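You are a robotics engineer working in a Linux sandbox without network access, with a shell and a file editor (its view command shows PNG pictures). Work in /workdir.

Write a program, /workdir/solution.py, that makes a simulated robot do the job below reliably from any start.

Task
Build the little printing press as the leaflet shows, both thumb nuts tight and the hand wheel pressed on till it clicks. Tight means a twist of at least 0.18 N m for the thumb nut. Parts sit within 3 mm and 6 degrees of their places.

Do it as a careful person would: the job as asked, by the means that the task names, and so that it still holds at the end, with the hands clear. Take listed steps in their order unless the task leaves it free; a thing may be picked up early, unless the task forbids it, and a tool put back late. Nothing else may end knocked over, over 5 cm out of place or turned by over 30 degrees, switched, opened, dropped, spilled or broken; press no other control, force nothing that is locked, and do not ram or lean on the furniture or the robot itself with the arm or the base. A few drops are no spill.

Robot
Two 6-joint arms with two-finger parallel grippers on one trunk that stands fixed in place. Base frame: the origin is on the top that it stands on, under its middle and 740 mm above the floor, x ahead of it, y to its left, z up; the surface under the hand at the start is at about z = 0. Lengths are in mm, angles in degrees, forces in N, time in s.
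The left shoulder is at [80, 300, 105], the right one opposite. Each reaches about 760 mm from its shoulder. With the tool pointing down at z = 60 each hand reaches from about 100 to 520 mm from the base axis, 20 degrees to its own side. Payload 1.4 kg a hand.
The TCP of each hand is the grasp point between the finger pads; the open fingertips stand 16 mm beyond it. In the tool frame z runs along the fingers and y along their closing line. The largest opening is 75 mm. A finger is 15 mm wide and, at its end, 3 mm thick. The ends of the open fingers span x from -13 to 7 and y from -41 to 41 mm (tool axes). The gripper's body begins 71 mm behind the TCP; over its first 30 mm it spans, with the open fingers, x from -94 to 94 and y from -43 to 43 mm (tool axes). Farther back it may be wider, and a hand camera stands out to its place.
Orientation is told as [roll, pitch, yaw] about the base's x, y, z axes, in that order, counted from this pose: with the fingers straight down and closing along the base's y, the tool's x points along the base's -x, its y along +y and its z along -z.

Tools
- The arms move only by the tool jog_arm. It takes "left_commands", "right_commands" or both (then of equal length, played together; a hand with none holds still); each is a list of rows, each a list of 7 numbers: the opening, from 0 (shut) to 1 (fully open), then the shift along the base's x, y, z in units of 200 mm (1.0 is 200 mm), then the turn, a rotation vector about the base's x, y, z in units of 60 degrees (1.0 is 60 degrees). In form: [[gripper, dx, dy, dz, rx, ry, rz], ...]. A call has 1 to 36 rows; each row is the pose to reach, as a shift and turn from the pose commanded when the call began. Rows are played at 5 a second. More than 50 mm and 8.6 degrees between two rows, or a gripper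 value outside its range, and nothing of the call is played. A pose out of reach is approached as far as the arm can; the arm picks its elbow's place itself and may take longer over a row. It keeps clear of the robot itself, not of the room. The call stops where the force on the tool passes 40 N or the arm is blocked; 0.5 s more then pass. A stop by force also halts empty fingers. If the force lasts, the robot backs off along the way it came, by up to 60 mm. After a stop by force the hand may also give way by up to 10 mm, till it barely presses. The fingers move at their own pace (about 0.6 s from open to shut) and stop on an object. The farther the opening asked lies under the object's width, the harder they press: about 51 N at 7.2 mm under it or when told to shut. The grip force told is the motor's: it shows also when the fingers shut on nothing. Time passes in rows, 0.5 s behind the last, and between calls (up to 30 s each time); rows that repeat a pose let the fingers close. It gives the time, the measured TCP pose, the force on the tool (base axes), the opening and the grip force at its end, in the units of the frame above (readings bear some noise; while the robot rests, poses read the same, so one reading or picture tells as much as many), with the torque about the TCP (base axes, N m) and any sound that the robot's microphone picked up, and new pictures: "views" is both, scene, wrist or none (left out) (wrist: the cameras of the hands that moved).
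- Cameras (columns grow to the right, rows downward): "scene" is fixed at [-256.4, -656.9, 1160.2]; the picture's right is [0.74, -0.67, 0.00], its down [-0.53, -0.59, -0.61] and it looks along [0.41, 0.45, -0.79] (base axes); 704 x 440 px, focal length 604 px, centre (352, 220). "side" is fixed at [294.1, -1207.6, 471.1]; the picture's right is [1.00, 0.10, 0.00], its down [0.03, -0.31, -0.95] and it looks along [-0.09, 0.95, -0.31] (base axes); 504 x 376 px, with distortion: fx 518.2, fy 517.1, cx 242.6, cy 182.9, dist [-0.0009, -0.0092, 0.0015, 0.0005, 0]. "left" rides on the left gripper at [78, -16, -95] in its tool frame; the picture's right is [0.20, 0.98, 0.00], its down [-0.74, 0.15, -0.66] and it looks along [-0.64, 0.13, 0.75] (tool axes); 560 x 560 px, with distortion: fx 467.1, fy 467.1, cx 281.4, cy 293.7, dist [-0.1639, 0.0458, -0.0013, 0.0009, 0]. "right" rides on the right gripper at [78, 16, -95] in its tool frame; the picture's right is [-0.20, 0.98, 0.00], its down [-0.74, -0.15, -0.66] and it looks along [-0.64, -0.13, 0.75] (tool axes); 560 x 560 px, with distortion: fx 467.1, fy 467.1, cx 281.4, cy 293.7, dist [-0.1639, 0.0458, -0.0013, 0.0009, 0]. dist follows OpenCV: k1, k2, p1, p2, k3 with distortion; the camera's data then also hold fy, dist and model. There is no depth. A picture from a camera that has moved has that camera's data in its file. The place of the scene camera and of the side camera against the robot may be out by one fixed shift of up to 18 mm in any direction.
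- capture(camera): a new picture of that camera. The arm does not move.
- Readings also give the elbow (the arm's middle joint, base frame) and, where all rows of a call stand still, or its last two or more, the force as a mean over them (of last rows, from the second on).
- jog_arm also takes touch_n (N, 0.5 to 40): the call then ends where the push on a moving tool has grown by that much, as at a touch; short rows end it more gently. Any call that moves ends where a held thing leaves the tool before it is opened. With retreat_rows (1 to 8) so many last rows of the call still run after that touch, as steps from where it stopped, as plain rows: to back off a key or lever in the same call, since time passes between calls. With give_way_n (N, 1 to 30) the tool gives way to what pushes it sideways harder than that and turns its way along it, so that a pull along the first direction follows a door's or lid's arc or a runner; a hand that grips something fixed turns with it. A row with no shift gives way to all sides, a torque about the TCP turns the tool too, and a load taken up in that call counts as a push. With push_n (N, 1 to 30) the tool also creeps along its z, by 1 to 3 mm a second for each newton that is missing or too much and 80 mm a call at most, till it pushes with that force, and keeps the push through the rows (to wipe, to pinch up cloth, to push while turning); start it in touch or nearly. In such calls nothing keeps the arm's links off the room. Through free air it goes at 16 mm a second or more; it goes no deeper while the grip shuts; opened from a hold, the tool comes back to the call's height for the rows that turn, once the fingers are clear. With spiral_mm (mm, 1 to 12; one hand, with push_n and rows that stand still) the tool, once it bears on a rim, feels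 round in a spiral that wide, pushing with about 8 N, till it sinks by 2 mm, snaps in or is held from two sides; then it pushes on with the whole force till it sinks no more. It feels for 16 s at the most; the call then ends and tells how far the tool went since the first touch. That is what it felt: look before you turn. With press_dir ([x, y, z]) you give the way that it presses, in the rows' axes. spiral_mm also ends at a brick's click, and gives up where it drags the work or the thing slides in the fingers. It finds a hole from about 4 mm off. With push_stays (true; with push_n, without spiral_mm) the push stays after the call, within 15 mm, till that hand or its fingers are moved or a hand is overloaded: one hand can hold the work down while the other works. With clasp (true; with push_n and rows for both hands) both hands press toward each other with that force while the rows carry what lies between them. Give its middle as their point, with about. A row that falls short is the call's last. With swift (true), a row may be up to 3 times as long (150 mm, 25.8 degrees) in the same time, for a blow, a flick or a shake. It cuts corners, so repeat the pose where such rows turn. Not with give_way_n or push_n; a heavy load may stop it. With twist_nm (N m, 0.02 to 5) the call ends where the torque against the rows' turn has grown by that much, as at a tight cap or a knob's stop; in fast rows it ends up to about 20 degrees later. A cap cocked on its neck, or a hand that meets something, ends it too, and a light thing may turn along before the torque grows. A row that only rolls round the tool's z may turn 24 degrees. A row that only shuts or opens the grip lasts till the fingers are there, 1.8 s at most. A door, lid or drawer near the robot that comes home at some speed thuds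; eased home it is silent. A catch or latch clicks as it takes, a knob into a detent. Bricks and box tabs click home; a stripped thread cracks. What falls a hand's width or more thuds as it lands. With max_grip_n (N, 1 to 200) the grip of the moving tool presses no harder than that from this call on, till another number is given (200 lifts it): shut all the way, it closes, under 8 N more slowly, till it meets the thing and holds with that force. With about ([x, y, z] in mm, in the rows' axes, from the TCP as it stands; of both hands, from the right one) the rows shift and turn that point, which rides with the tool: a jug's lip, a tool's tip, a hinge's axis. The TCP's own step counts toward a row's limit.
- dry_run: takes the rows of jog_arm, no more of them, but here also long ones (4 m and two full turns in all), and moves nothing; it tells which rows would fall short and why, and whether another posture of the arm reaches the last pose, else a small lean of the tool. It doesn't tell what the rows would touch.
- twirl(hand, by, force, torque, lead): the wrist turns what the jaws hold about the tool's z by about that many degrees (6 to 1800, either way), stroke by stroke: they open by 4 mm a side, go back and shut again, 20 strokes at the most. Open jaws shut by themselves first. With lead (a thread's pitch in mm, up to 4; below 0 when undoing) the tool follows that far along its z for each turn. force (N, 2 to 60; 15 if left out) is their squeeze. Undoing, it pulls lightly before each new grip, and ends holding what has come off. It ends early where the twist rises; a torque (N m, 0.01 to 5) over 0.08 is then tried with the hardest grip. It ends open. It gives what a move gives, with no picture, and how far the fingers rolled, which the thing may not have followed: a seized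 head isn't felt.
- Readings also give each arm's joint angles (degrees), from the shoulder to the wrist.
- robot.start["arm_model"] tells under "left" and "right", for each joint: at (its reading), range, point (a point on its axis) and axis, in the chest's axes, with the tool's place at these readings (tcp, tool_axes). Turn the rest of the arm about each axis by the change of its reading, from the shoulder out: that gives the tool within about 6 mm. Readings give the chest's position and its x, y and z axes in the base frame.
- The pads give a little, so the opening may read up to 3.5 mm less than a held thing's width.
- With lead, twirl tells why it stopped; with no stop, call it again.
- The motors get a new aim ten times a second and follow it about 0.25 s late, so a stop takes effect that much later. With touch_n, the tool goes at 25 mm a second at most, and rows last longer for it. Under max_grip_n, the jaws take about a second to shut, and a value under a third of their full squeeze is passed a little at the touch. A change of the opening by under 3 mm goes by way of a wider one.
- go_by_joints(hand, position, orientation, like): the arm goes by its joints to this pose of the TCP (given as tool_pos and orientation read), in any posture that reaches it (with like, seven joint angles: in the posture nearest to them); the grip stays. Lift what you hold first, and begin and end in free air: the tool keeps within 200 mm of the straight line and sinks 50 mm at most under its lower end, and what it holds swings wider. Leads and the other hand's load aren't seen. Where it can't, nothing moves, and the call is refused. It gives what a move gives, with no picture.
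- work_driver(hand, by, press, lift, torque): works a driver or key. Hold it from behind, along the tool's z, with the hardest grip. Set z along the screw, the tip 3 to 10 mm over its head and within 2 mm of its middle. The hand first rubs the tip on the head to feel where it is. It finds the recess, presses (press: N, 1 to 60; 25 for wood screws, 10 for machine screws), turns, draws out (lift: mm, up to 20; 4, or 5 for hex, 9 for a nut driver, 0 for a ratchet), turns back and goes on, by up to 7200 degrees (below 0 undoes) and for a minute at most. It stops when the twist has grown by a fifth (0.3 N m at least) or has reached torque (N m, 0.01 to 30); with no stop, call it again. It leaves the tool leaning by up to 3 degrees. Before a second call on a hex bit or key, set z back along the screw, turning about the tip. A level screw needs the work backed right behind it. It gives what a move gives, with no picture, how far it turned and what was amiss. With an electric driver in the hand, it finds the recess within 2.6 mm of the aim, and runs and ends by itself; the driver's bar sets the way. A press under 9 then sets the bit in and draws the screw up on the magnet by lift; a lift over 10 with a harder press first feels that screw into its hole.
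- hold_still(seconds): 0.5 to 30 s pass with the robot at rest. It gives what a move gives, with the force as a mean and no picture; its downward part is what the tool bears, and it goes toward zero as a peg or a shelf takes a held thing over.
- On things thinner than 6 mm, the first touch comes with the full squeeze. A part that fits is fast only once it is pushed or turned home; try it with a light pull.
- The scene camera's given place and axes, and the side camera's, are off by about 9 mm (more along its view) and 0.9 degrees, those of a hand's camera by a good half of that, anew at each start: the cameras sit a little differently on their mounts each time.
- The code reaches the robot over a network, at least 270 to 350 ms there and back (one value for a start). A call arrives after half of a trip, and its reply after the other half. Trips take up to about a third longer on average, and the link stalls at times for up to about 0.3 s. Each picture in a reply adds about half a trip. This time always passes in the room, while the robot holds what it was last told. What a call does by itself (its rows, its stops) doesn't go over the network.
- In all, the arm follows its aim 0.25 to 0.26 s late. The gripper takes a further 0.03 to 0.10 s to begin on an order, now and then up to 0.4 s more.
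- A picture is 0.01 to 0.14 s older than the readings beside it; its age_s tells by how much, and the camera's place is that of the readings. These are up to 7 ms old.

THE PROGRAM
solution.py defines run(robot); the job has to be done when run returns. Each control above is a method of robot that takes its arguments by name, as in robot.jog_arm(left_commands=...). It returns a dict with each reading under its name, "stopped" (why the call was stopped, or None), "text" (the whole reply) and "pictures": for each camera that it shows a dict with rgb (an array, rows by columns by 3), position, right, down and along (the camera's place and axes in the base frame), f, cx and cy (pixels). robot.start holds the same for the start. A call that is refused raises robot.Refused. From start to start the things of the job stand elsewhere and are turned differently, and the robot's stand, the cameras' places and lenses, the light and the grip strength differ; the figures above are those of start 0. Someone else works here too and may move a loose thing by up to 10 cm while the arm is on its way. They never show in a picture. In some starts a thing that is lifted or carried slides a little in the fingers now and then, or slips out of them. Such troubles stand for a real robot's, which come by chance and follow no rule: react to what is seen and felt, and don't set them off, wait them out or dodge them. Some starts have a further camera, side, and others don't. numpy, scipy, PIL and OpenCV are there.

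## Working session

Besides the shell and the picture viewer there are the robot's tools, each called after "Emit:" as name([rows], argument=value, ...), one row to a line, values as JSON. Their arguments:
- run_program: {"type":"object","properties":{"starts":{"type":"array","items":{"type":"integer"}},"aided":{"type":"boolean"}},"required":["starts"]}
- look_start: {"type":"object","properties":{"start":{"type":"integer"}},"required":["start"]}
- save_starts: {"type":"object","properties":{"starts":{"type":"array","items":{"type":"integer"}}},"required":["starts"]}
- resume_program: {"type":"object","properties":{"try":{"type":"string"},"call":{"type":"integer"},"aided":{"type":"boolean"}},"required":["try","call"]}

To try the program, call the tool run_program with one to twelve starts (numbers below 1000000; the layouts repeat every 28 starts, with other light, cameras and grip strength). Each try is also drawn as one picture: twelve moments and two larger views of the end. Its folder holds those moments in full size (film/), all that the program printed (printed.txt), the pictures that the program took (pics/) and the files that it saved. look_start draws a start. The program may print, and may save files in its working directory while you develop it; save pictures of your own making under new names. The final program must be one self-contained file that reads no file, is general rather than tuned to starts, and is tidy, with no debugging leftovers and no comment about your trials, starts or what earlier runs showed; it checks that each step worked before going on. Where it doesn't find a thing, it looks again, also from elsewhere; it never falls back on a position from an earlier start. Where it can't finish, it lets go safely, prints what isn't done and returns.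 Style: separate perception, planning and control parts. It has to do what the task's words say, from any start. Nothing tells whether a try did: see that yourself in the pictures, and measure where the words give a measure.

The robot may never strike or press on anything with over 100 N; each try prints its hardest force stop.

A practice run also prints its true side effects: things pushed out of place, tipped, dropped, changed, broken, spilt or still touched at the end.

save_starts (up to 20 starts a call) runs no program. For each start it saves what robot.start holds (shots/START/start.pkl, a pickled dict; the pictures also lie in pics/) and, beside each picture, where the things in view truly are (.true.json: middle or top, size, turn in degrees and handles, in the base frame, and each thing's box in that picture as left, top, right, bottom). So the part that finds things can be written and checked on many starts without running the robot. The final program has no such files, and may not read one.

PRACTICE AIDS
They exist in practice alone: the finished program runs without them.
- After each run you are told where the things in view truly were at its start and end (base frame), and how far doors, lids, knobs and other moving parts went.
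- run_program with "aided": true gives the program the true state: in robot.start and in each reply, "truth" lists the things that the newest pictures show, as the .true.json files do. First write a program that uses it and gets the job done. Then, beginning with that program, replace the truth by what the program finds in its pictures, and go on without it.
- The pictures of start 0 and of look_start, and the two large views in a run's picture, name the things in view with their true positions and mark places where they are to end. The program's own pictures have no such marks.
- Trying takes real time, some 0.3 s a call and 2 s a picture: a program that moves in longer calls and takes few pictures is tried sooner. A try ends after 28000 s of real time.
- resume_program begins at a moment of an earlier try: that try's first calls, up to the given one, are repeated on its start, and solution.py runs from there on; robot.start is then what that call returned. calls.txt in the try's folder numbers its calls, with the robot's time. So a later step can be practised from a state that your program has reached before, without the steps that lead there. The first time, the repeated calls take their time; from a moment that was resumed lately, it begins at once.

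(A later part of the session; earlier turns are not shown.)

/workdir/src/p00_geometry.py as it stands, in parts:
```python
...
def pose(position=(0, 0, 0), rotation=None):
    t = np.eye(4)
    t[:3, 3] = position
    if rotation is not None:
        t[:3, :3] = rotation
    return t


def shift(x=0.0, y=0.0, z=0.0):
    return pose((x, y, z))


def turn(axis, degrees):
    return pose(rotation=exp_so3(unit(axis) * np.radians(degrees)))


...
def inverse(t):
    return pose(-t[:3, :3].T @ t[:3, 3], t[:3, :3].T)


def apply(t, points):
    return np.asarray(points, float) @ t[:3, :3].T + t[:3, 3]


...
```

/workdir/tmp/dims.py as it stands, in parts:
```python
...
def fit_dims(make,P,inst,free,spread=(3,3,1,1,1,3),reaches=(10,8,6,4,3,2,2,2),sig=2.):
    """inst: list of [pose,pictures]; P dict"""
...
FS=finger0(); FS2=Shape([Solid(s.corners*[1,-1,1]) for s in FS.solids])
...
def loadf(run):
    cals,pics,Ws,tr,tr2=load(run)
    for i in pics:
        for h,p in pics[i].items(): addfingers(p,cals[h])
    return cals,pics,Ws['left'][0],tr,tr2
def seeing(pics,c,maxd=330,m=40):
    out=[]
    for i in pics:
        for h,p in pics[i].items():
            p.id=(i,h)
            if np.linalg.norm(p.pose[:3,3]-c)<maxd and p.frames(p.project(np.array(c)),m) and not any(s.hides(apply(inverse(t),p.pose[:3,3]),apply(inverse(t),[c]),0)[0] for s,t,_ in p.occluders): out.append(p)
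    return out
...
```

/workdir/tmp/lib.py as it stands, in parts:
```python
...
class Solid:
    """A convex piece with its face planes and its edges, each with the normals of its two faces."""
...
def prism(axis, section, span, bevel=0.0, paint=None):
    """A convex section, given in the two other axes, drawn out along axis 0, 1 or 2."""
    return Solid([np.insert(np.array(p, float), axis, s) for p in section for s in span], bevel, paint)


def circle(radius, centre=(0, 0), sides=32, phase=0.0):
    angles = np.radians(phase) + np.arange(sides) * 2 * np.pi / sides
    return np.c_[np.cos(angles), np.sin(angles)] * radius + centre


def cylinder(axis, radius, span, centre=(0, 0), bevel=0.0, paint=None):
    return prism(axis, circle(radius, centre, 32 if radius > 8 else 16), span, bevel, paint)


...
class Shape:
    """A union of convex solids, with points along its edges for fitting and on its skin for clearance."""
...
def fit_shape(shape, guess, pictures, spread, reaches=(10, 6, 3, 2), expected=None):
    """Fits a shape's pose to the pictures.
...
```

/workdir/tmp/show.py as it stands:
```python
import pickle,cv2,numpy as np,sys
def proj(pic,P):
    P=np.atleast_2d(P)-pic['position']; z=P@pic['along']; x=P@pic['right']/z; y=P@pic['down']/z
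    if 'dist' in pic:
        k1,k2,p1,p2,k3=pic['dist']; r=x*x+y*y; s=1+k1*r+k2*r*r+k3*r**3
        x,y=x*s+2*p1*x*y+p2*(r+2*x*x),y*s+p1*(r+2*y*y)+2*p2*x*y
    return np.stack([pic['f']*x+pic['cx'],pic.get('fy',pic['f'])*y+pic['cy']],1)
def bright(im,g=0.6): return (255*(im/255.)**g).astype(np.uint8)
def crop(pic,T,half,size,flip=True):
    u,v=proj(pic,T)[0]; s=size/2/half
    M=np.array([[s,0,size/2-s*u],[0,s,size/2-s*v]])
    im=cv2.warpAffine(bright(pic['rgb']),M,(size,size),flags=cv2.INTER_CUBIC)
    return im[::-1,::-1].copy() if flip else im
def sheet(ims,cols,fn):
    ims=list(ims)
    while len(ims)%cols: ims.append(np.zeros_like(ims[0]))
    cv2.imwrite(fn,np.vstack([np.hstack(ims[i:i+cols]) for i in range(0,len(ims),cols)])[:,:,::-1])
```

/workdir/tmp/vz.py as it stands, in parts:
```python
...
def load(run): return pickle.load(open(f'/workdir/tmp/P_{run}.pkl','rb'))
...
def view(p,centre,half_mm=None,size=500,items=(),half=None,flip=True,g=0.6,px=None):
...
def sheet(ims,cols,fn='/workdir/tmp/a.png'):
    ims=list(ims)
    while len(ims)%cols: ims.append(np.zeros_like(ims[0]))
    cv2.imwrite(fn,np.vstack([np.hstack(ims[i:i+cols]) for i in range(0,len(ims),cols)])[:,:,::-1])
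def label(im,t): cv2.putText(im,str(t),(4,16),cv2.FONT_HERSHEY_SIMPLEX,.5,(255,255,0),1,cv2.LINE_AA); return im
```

View /workdir/tmp/a.png

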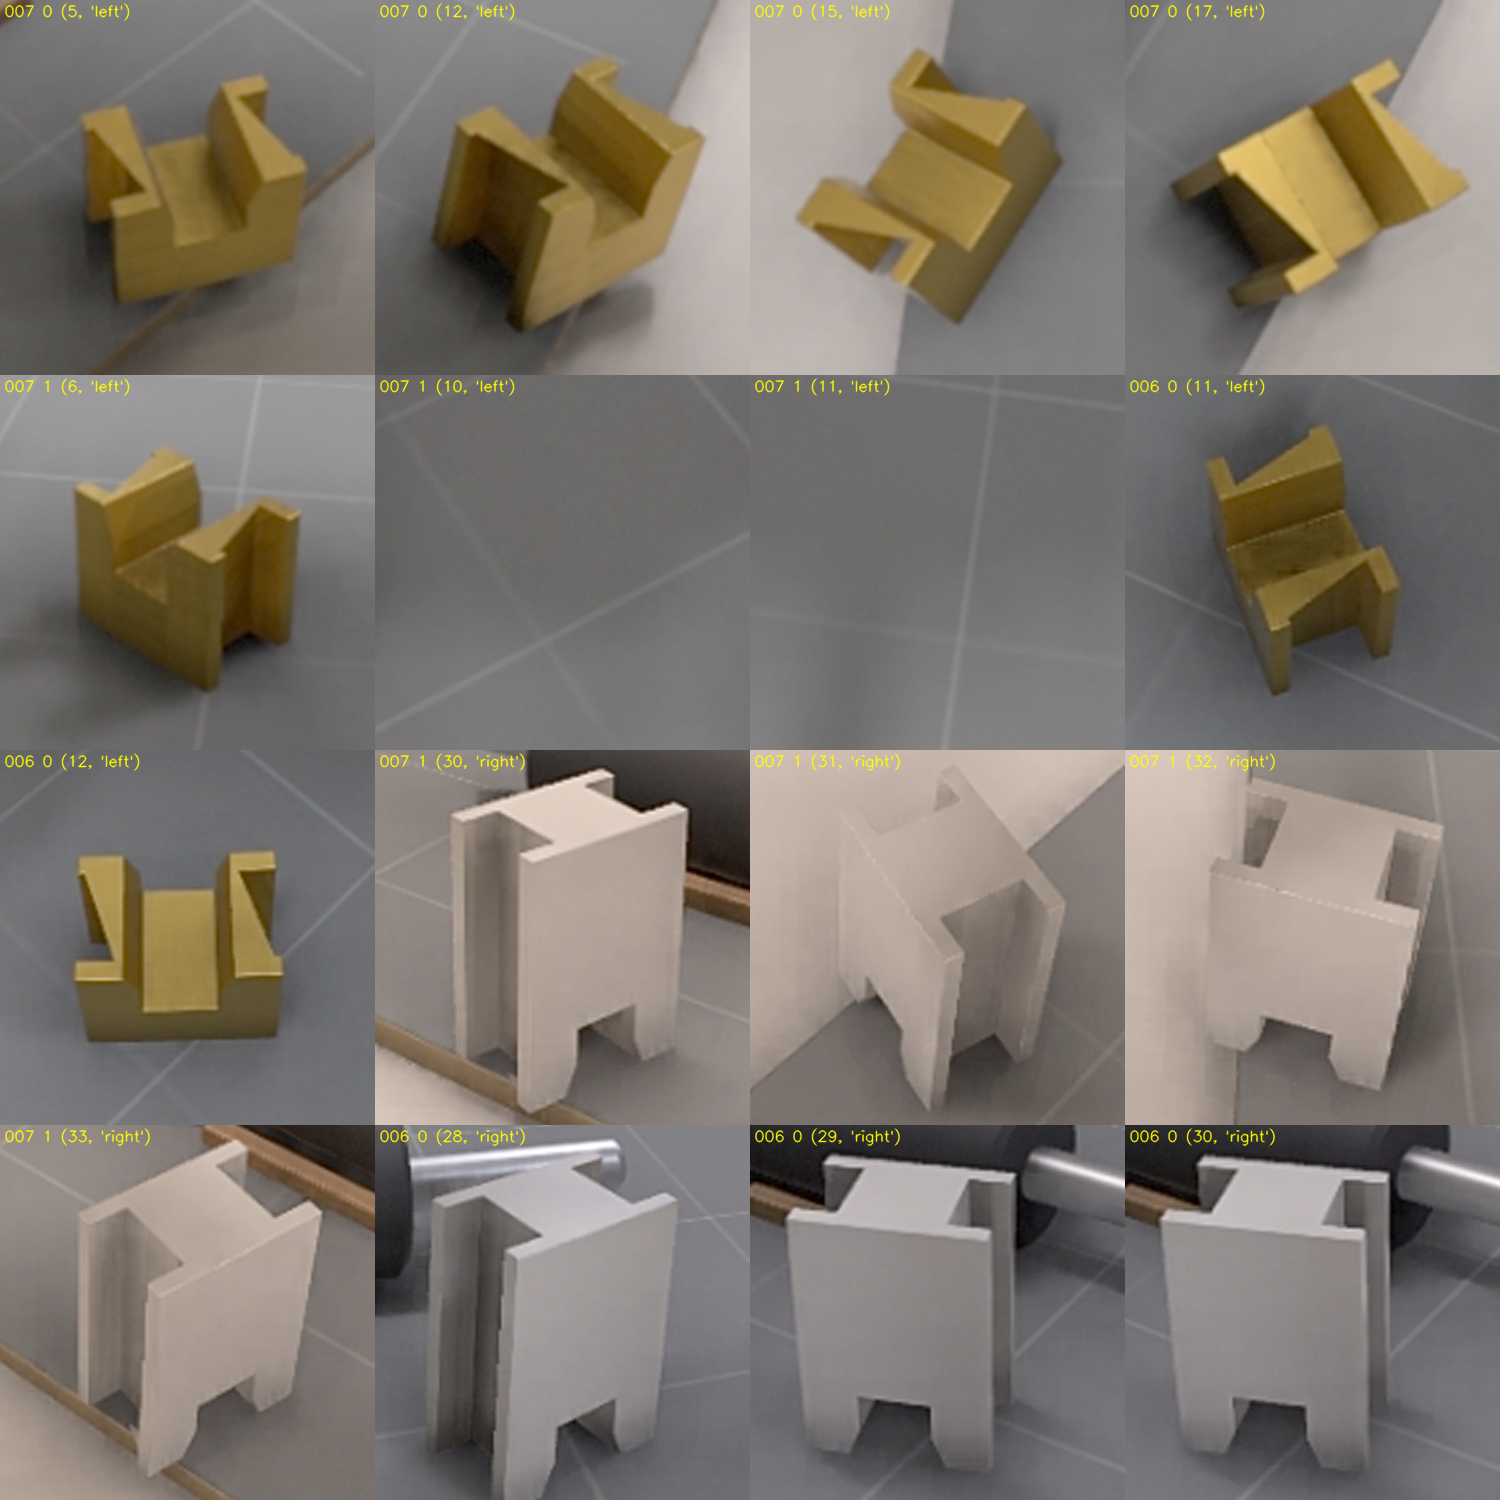

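```bash
cd /workdir; cat > tmp/v3.py <<'E'
from dims import *
ims=[]
for name,half,maxd,n in (('thumb nut',22,260,4),('red hand wheel',42,230,4),('steel roller',65,230,2),('black rubber roller',75,230,2),('teal top bridge',65,240,2),('press bed',110,300,2)):
  out=[]
  for run in ('007_start13','006_start1'):
    cals,pics,W,tr,tr2=loadf(run)
    for f in [t for t in tr if t['name']==name]:
        c=apply(W,f['centre']); ps=seeing(pics,c,maxd,50); print(run,name,f['centre'],f['yaw'],f['tilt'],[p.id[0] for p in ps])
        out+=[(p,c) for p in ps]
  out.sort(key=lambda a:(a[0].pose[2,3]-a[1][2])/np.linalg.norm(a[0].pose[:3,3]-a[1]))
  for j in np.linspace(0,len(out)-1,n).round().astype(int): p,c=out[j]; ims.append(label(view(p,c,half,400),p.id))
sheet(ims[:16],4)
E
python3 tmp/v3.py
```

```text
007_start13 thumb nut [320.0, -97.0, 14.0] 12.0 0 [35, 43, 50, 54]
007_start13 thumb nut [326.0, 216.0, 14.0] -144.0 0 [9, 10]
006_start1 thumb nut [401.0, 157.0, 14.0] -176.0 0 [15, 16]
006_start1 thumb nut [500.0, -13.0, 14.0] 94.0 0 []
007_start13 red hand wheel [324.0, -207.0, 33.0] 1.0 90 [42, 43, 46, 47, 48, 49, 50, 51]
006_start1 red hand wheel [335.0, -264.0, 33.0] 1.0 90 []
007_start13 steel roller [262.0, 374.0, 22.0] -179.0 90 [12, 15, 16, 17]
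006_start1 steel roller [266.0, 316.0, 22.0] -179.0 90 [17, 18, 19, 20, 21, 22, 23, 24, 25, 26]
007_start13 black rubber roller [268.0, -36.0, 22.0] -179.0 90 [31, 32, 34, 35, 36, 37, 38, 39]
006_start1 black rubber roller [277.0, -94.0, 22.0] -179.0 90 [28]
007_start13 teal top bridge [448.0, -158.0, 18.0] -89.0 0 [55, 56, 57, 58]
006_start1 teal top bridge [458.0, -215.0, 18.0] -89.0 0 []
007_start13 press bed [283.0, 566.0, 24.0] -50.0 4 [23, 24, 25, 26, 27, 28]
006_start1 press bed [355.0, 529.0, 23.0] -143.0 7 []
```

View /workdir/tmp/a.png

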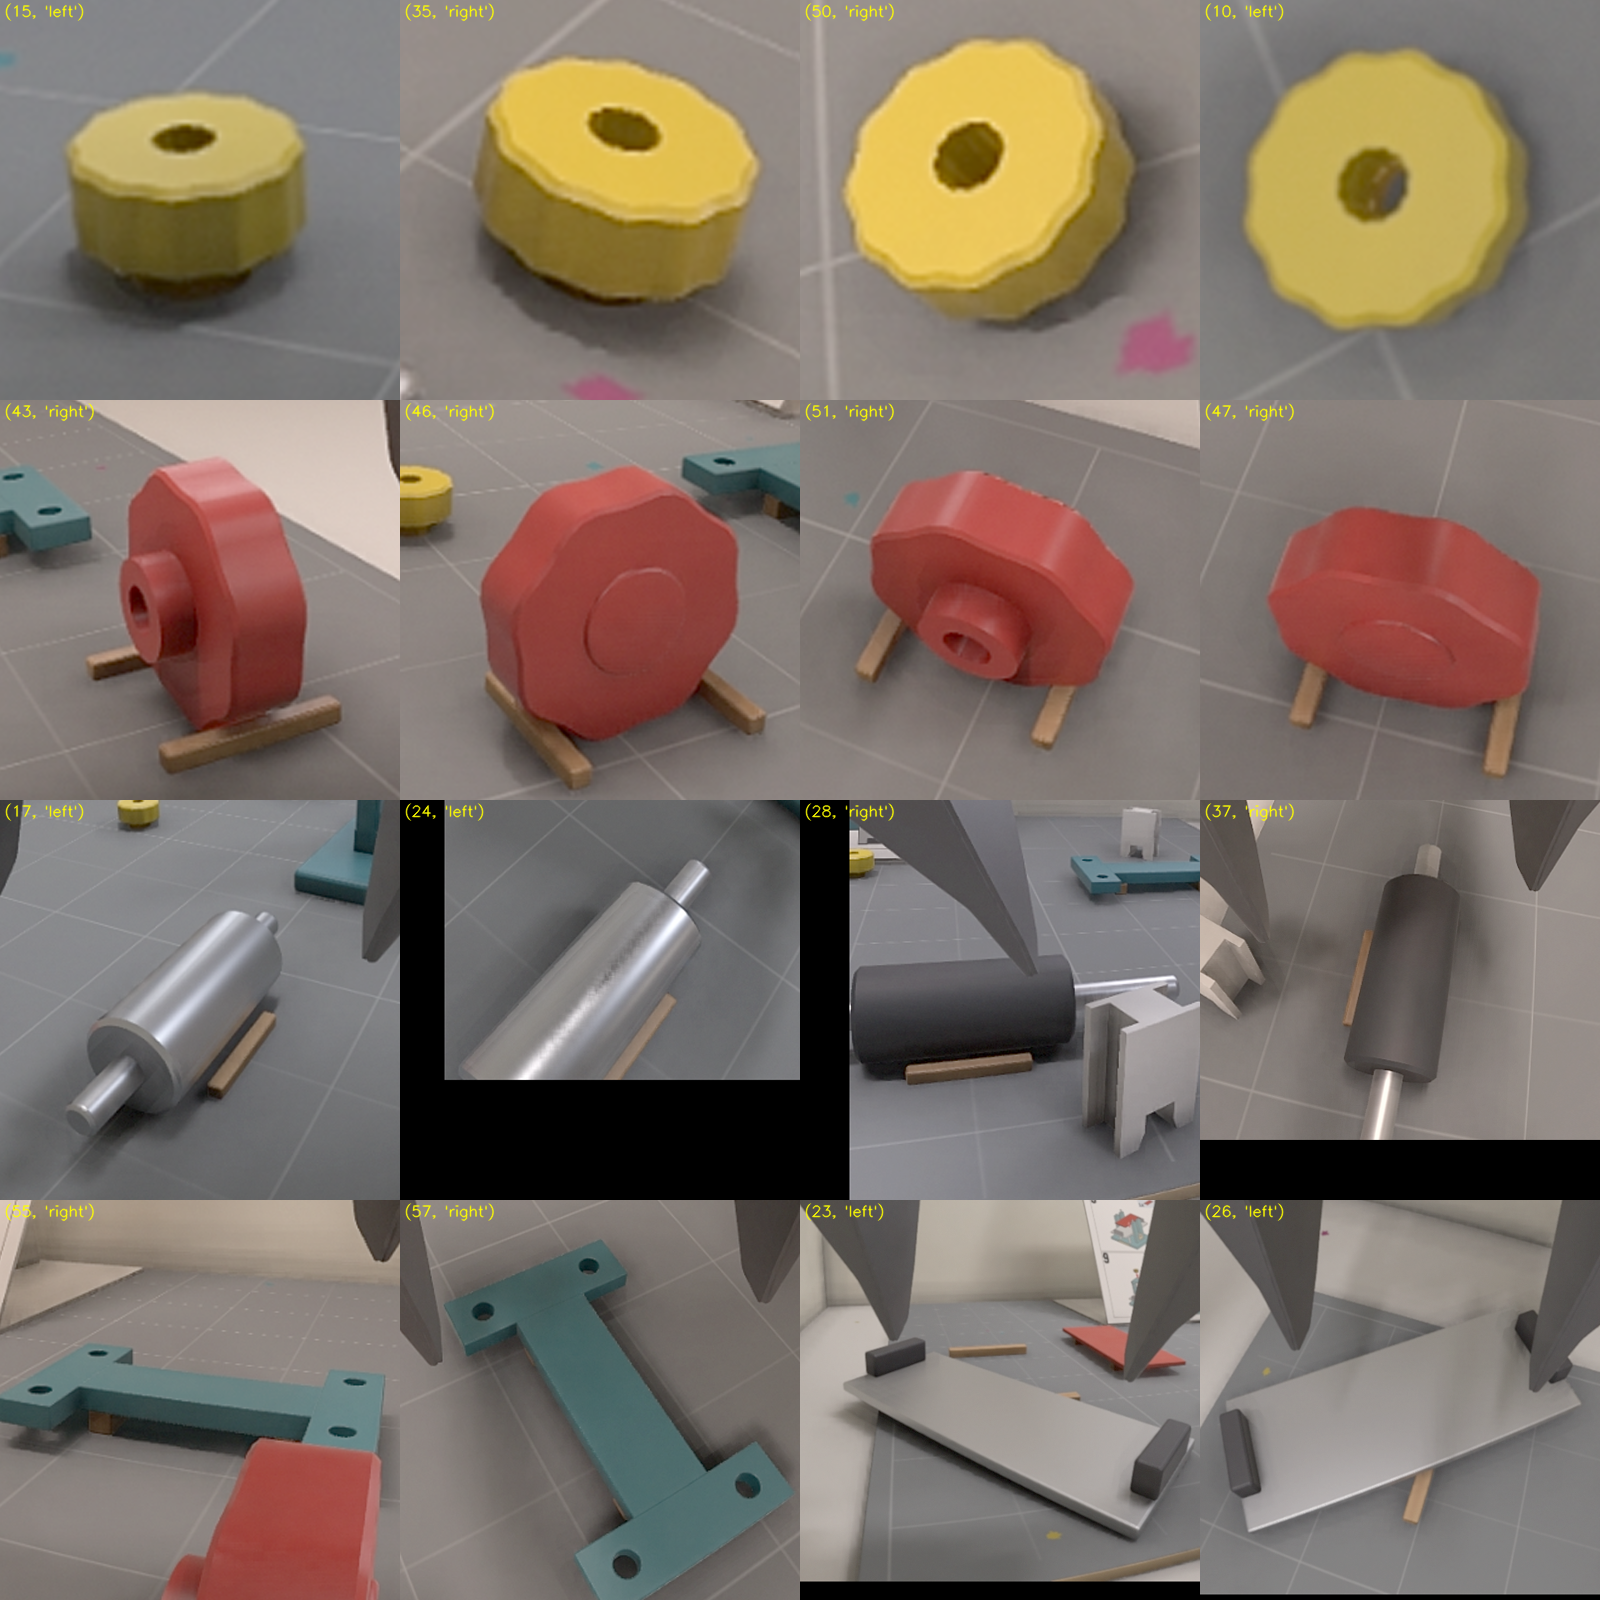

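```bash
cd /workdir; cat > tmp/d_parts.py <<'E'
from dims import *
def bearing(hx,gx,hy,web,H,floor,nw,cw,ch,up,art=False):
    S=[]
    def add(s): S.append(s if up else Solid(s.corners*[1,1,-1]+[0,0,H],s.bevel))
    for x,y in (((-hx,-gx),hy),((gx,hx),hy),((-gx,gx),web)):
        add(box(x,y,(0,floor),.2))
        for s in (-1,1): add(prism(0,[(s*nw,floor),(s*y,floor),(s*y,H),(s*cw,H),(s*nw,H-ch)],x,.2))
    if art:
        for s in (-1,1): add(prism(2,[(s*gx,s*web),(-s*gx,s*web),(art*s*gx,s*(hy-1))],(H-.2,H)))
    return Shape(S,step=1)
def brass(**k): return bearing(up=True,art=ART,**k)
def white(**k): return bearing(up=False,**k)
def nut(R,c,cr,H,hole,b): return Shape([cylinder(2,R,(c,H),bevel=b),cylinder(2,cr,(0,c+1))],rim(2,hole,H,1),step=1)
def roller(R,L,r,a,b,bb): return Shape([cylinder(0,R,(-L,L),bevel=bb),cylinder(0,r,(-a,b),bevel=.8)])
def bridge(x0,x1,y1,w,H,hx,hy,hr):
    return Shape([box((x0,x1),y1,(0,H),.3),box((-x1,-x0),y1,(0,H),.3),box(x0,w,(0,H),.3)],sum([rim(2,hr,H,1,(a*hx,b*hy)) for a in(-1,1) for b in(-1,1)],[]))
def bed(x,y,t,hx,y0,y1,H,hb): return Shape([box(x,y,(0,t),.8),box(hx,(y0,y1),(t,H),hb),box(hx,(-y1,-y0),(t,H),hb)],step=2.5)
def pad(x,y,t): return Shape([box(x,y,(0,t),.5)],step=2.5)
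def wheel(R,R2,a,x1,x2,hr,br,b):
    pts=np.vstack([circle(R,sides=8),circle(R2,sides=8,phase=a),circle(R2,sides=8,phase=-a)])
    return Shape([prism(0,pts,(x1,x2),b),cylinder(0,hr,(0,x1+1),bevel=.3)],rim(0,br,0,-1))
RUNS={r:loadf(r) for r in ('007_start13','006_start1')}
def insts(name,place,S,maxd,spread,alts=(np.eye(4),),runs=RUNS,sel=None):
    out=[]
    for run,(cals,pics,W,tr,_) in runs.items():
        for f in [t for t in tr if t['name']==name]:
            c=apply(W,f['centre']); ps=seeing(pics,c,maxd,50)
            if sel: ps=[p for p in ps if sel(run,p)]
            if len(ps)<2: continue
            fs=[fit_shape(S,W@shift(*f['centre'])@turn(Z,f['yaw'])@place@a,ps,spread,(14,10,6,3,2)) for a in alts]
            b=max(fs,key=lambda f:f.score); print('  ',run,len(ps),[round(f.score,2) for f in fs]); out.append([b.pose,ps,spread])
    return out
ims=[]
def show(S,I,half,n=2):
    ps=I[0][1]
    for j in np.linspace(0,len(ps)-1,n).round().astype(int): ims.append(view(ps[j],apply(I[0][0],(S.low+S.high)/2),half,400,[(S,I[0][0])]))
ok=lambda run,p: not(run[:3]=='007' and p.id[0] in(10,11)) and not(run[:3]=='006' and p.id[0] in (19,30,33))
fl=(3,3,.1,.2,.2,3)
P=dict(hx=9.5,gx=6.5,hy=14,web=8,H=23,floor=12,nw=5.3,cw=7.5,ch=5)
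for ART in (1,-1):
    I=insts('brass lower bearing',shift(z=-12),brass(**P),230,fl,sel=ok); Q=fit_dims(brass,P,I,list(P),reaches=(4,3,2,2),sig=1)
    show(brass(**Q),I,22,1)
P=dict(hx=9.5,gx=6.5,hy=14,web=8,H=40,floor=29,nw=5.3,cw=7.5,ch=5)
I=insts('white upper bearing',shift(z=-20),white(**P),230,fl,sel=ok); Q=fit_dims(white,P,I,list(P),reaches=(4,3,2,2),sig=1); show(white(**Q),I,28)
P=dict(R=12.5,c=5,cr=8,H=16,hole=3.3,b=1)
I=insts('thumb nut',shift(z=-8),nut(**P),260,(3,3,.1,.2,.2,.1),sel=None); Q=fit_dims(nut,P,I,list(P),reaches=(4,3,2,2),sig=1); show(nut(**Q),I,20)
P=dict(R=16,L=36,r=5,a=58,b=58,bb=1)
I=insts('steel roller',turn(Z,90),roller(**P),230,(3,3,.2,.1,1,3),sel=ok); Q=fit_dims(roller,P,I,list(P),reaches=(4,3,2,2),sig=1); show(roller(**Q),I,62)
P=dict(R=16,L=36,r=5,a=58,b=78,bb=1)
I=insts('black rubber roller',turn(Z,90)@shift(-10),roller(**P),230,(3,3,.2,.1,1,3),sel=ok); Q=fit_dims(roller,P,I,list(P),reaches=(4,3,2,2),sig=1); show(roller(**Q),I,72)
P=dict(x0=37,x1=55.5,y1=32,w=12,H=8,hx=46,hy=21,hr=3.5)
I=insts('teal top bridge',shift(z=-4),bridge(**P),260,fl); Q=fit_dims(bridge,P,I,list(P),reaches=(6,4,3,2,2),sig=1); show(bridge(**Q),I,65,1)
P=dict(x=28,y=65,t=4)
I=insts('red felt pad',shift(z=-2),pad(**P),260,fl); Q=fit_dims(pad,P,I,list(P),reaches=(4,3,2,2),sig=1); show(pad(**Q),I,75,1)
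P=dict(x=39,y=95,t=6,hx=22,y0=84,y1=94,H=22,hb=1.5)
I=insts('press bed',shift(z=-11),bed(**P),330,(3,3,3,5,5,3),alts=[turn(a,d) for a in (X,Y) for d in(-4,4)]); Q=fit_dims(bed,P,I,list(P),reaches=(6,4,3,2,2),sig=1.5); show(bed(**Q),I,105)
P=dict(R=27.5,R2=26.8,a=8,x1=9,x2=25,hr=10.5,br=5,b=1.2)
I=insts('red hand wheel',turn(Z,-90)@shift(-12.5),wheel(**P),230,(3,3,1,10,3,3),alts=[turn(X,a) for a in (0,11,22,33)]); Q=fit_dims(wheel,P,I,[k for k in P if k!='a'],reaches=(4,3,2,2),sig=1); show(wheel(**Q),I,40); print(I[0][0])
sheet(ims,4)
E
python3 tmp/d_parts.py
```

```text
   007_start13 4 [0.7]
   007_start13 2 [0.72]
   006_start1 2 [0.78]
score 0.79 hx=9.34(0.03) gx=6.53(0.04) hy=13.84(0.03) web=8.47(0.07) H=22.84(0.08) floor=11.83(0.17) nw=5.37(0.07) cw=7.38(0.05) ch=5.14(0.37)
   007_start13 4 [0.62]
   007_start13 2 [0.64]
   006_start1 2 [0.71]
score 0.70 hx=9.34(0.03) gx=6.51(0.04) hy=13.82(0.03) web=7.47(0.09) H=22.89(0.08) floor=11.94(0.17) nw=5.37(0.07) cw=7.46(0.09) ch=5.05(0.37)
   007_start13 8 [0.8]
   006_start1 4 [0.78]
score 0.82 hx=9.41(0.02) gx=6.53(0.03) hy=13.98(0.02) web=7.82(0.05) H=39.83(0.07) floor=28.88(0.11) nw=5.40(0.08) cw=7.47(0.10) ch=5.08(0.36)
   007_start13 4 [0.71]
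   007_start13 2 [0.74]
   006_start1 2 [0.73]
score 0.79 R=12.69(0.04) c=5.65(0.16) cr=7.15(0.15) H=15.21(0.13) hole=3.38(0.11) b=0.28(0.23)
   007_start13 4 [0.56]
   006_start1 9 [0.65]
score 0.69 R=16.06(0.02) L=35.50(0.07) r=5.06(0.03) a=57.93(0.11) b=56.96(0.11) bb=2.12(0.18)
   007_start13 8 [0.69]
score 0.78 R=15.98(0.02) L=35.65(0.08) r=5.01(0.03) a=57.65(0.19) b=77.49(0.13) bb=2.30(0.22)
   007_start13 5 [0.63]
score 0.86 x0=36.58(0.05) x1=55.39(0.04) y1=31.88(0.06) w=12.94(0.04) H=7.71(0.06) hx=45.99(0.11) hy=20.98(0.11) hr=3.78(0.08)
   007_start13 3 [0.73]
score 0.83 x=27.86(0.05) y=64.88(0.11) t=3.32(0.12)
   007_start13 6 [0.62, 0.62, 0.62, 0.62]
score 0.72 x=38.84(0.04) y=94.80(0.10) t=5.51(0.10) hx=21.75(0.10) y0=83.23(0.12) y1=94.86(0.12) H=21.52(0.14) hb=1.56(0.32)
   007_start13 8 [0.68, 0.68, 0.68, 0.68]
score 0.80 R=27.96(0.06) R2=27.18(0.06) x1=7.77(0.11) x2=24.40(0.11) hr=10.96(0.08) br=5.28(0.22) b=2.04(0.21)
[[   0.      0.85   -0.52  300.95]
 [  -1.     -0.     -0.   -218.6 ]
 [  -0.      0.52    0.85   33.21]
 [   0.      0.      0.      1.  ]]
```

View /workdir/tmp/a.png

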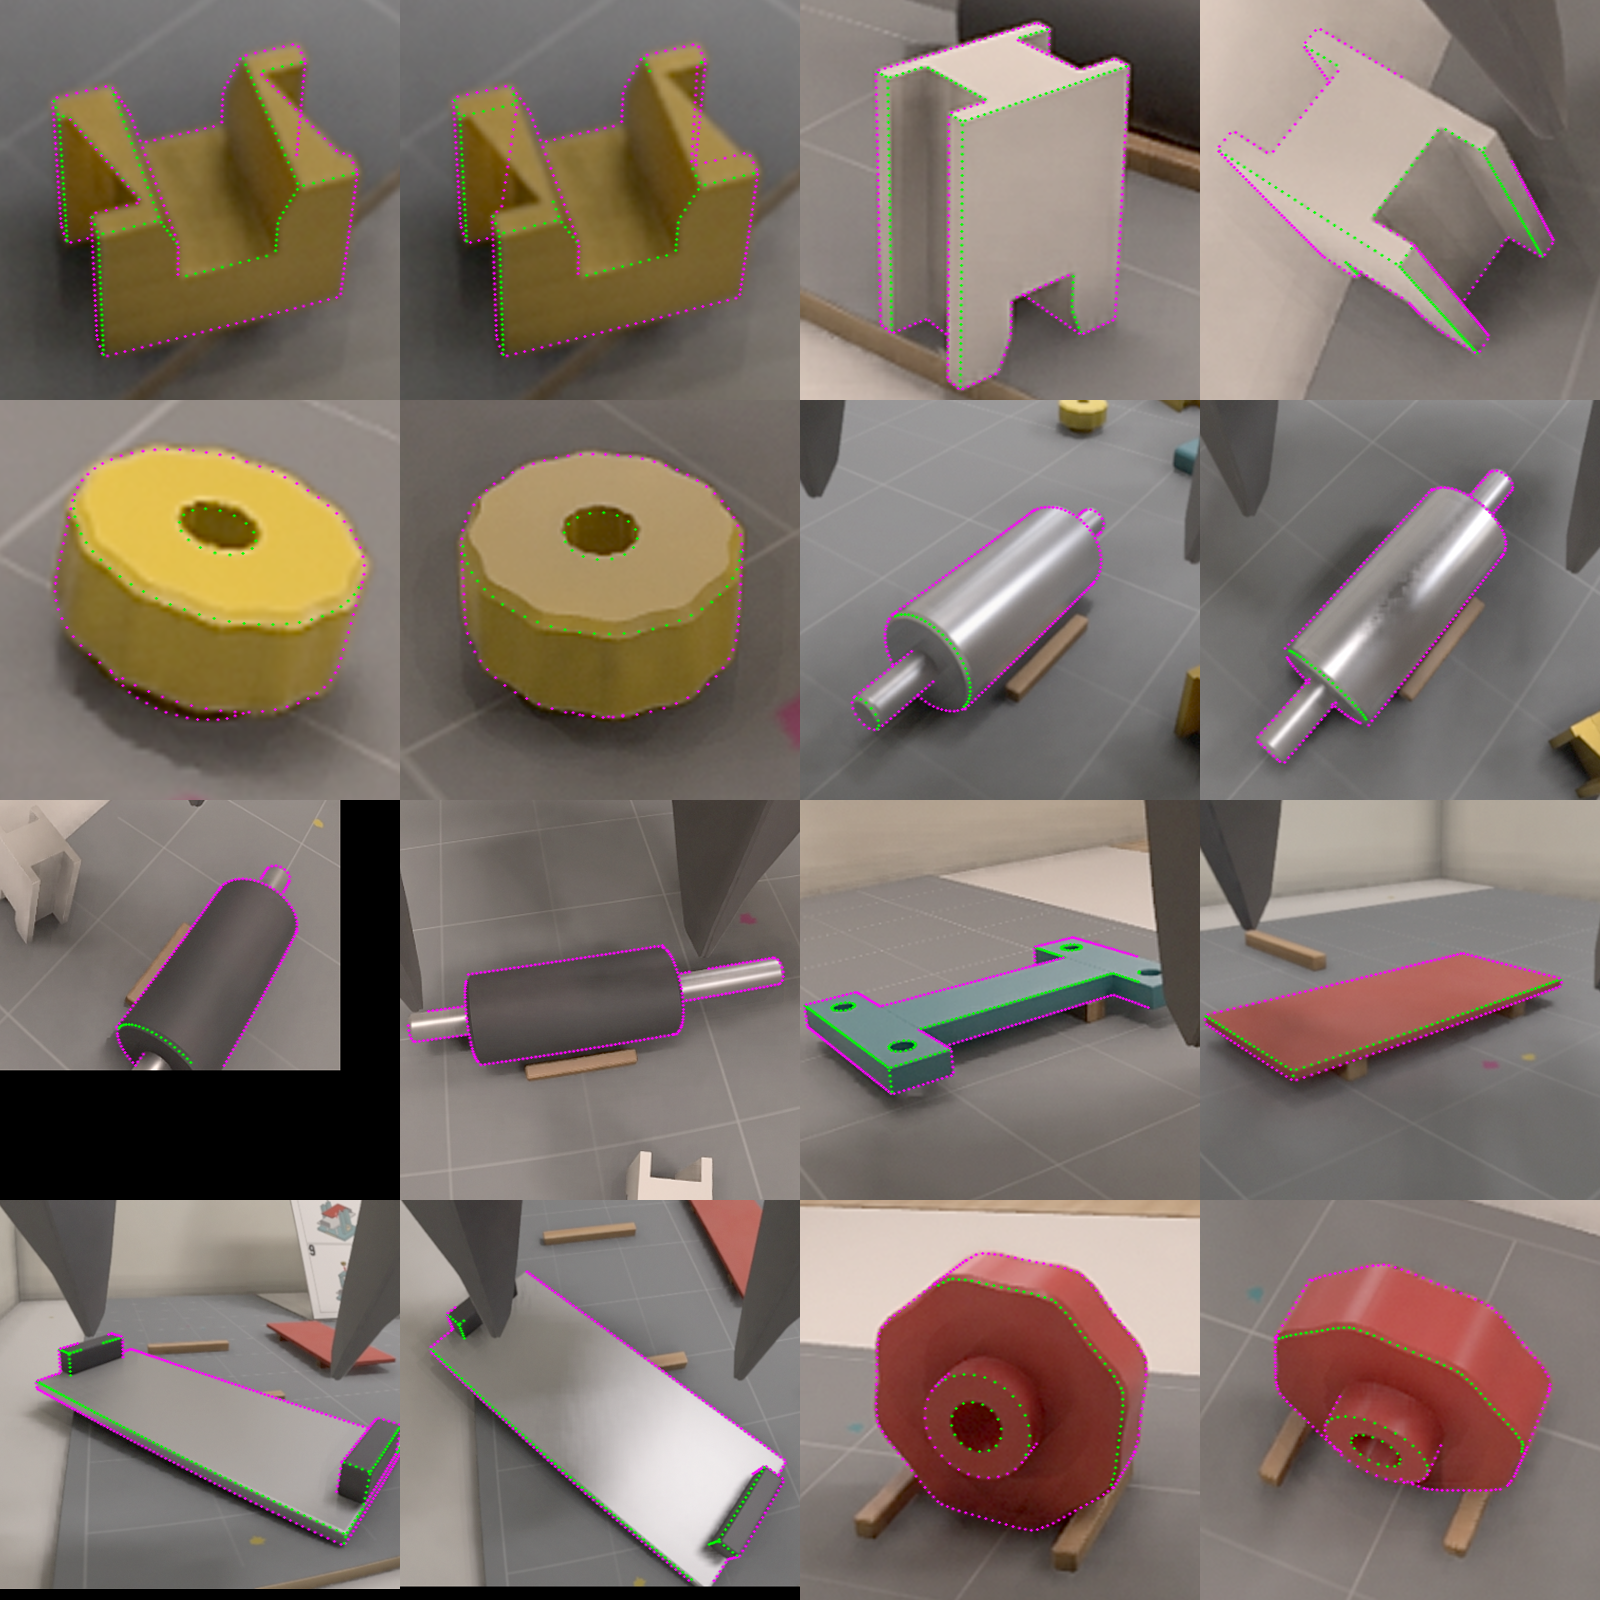

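```bash
cd /workdir; cat > tmp/v4.py <<'E'
from dims import *
ims=[]
cals,pics,W,tr,_=loadf('011_start0'); h='right'
ps=[pics[i][h] for i in pics if h in pics[i] and pics[i][h].tag=='fing']
for p in (ps[0],ps[2]):
    tool=p.pose@inverse(cals[h].mount); w=p.opening/2; p.occluders=[]
    for s,S in ((1,FS),(-1,FS2)):
        im=view(p,apply(tool,[0,s*(w+3),0]),26,400,[(S,tool@shift(y=s*w))],g=.45); ims.append(im)
cals,pics,W,tr,_=loadf('011_start34'); h='left'
ps=[pics[i][h] for i in pics if h in pics[i] and pics[i][h].tag=='fing']
for p in (ps[0],ps[2]):
    tool=p.pose@inverse(cals[h].mount); w=p.opening/2; p.occluders=[]
    for s,S in ((1,FS),(-1,FS2)):
        im=view(p,apply(tool,[0,s*(w+3),0]),26,400,[],g=.45); ims.append(im)
sheet(ims,4)
E
python3 tmp/v4.py; cat tmp/hand.py | head -30
```

```text
import sys; sys.path.insert(0,'tmp')
from show import *
L=pickle.load(open('runs/010_start23/log.pkl','rb'))
ims=[]
for t,r in L:
    if t[0]!='hand': continue
    pic=r['pictures']['right']; p,R=r['left']
    im=cv2.resize(bright(pic['rgb'],0.5),None,fx=2,fy=2,interpolation=cv2.INTER_CUBIC)
    ax=0 if t[2]==0 else 1
    for z in range(-160,21,20):
        for x in range(-100,101,20):
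            P=np.zeros(3);P[2]=z;P[ax]=x
            u=proj(pic,p+R@P)[0]*2+.5
            cv2.circle(im,(int(u[0]),int(u[1])),4 if x==0 and z==0 else 2,(255,0,0) if x==0 or z==0 else (0,255,0),-1)
    ims.append(im[::-1,::-1][330:1000,230:970])
sheet([ims[0],ims[1],ims[2],ims[4]],2,'tmp/a.png')
```

View /workdir/tmp/a.png

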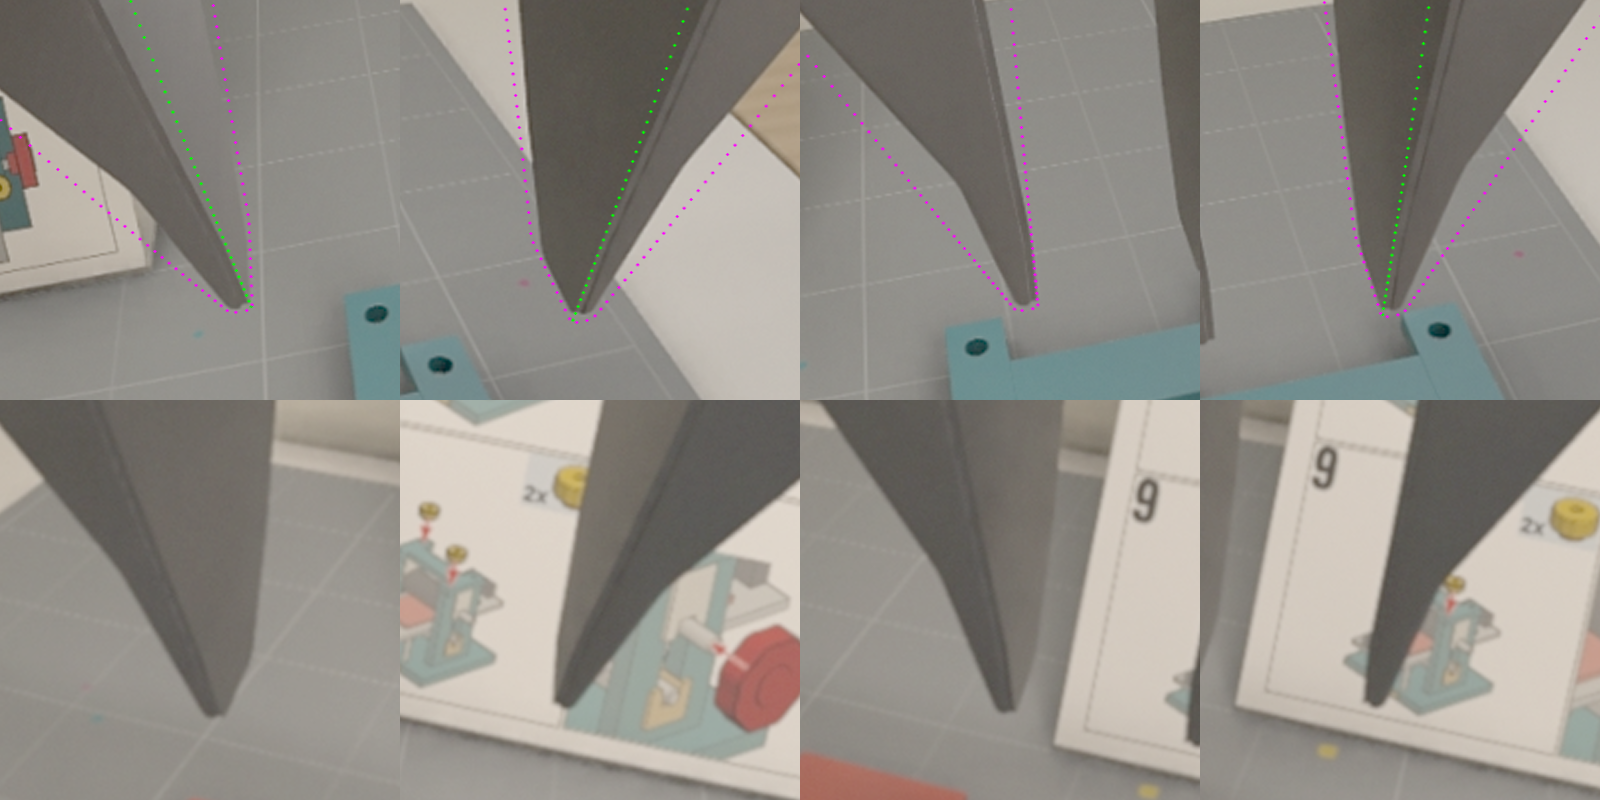

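```bash
cd /workdir; cat > tmp/d_fing.py <<'E'
from dims import *
import copy
def finger(zt,xa,xb,t0,z1,xc,xd,t1,xe,xf,t2,i2,i0,xg,off=200):
    A=[(x,y,zt) for x in(xa,xb) for y in(i0,t0)]; B=[(x,y,z1) for x in(xc,xd) for y in(i0,t1)]; C=[(xe,i2,-50),(xg,t2,-50),(xf,i2,-50),(xf,t2,-50)]
    return Shape([Solid((np.array(p)+[0,off,0])*[1,s,1],.4) for p in(A+B,B+C) for s in(1,-1)])
P=dict(zt=16,xa=6,xb=-8,t0=2.5,z1=-11,xc=7,xd=-32,t1=7,xe=7,xf=-68,t2=25,i2=1,i0=0,xg=7)
inst=[]
for run in ('011_start0','011_start10','011_start20','011_start34'):
    cals,pics,W,tr,_=load(run)
    for h in SIDES:
        ps=[pics[i][h] for i in pics if h in pics[i]]; ps=[p for p in ps if p.tag=='fing'][:3]+ps[1:20:4]; V=[]
        for p in ps:
            for s in(1,-1):
                v=copy.copy(p); v.pose=shift(y=s*(200-p.opening/2))@cals[h].mount; v.occluders=[]; V.append(v)
        inst.append([np.eye(4),V,(1,1,1,1e-3,1e-3,1e-3)])
P=fit_dims(finger,P,inst,list(P),reaches=(8,6,4,3,2,2),sig=3)
print(np.array([i[0][:3,3] for i in inst]).T)
S=finger(**P)
sheet([view(v,apply(inst[k][0],[0,np.sign(v.pose[1,3])*205,-12]),42,400,[(S,inst[k][0])],g=.45) for k in(1,6) for v in np.array(inst[k][1])[[0,1,4,5]]],4)
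E
python3 tmp/d_fing.py
```

```text
score 0.55 zt=15.84(0.07) xa=5.02(0.34) xb=-7.59(0.35) t0=3.31(0.04) z1=-12.55(0.13) xc=6.45(0.34) xd=-28.76(0.36) t1=7.28(0.04) xe=6.08(0.34) xf=-63.12(0.35) t2=24.21(0.03) i2=3.08(0.02) i0=0.36(0.02) xg=5.07(0.34)
[[-0.92  1.02  1.95 -0.44 -0.02  0.65  1.51 -0.86]
 [-0.43  0.33  0.15  0.08  1.17 -0.48  0.07 -0.74]
 [-0.62  0.23 -0.91  0.69 -0.46  0.22  0.02  0.96]]
```

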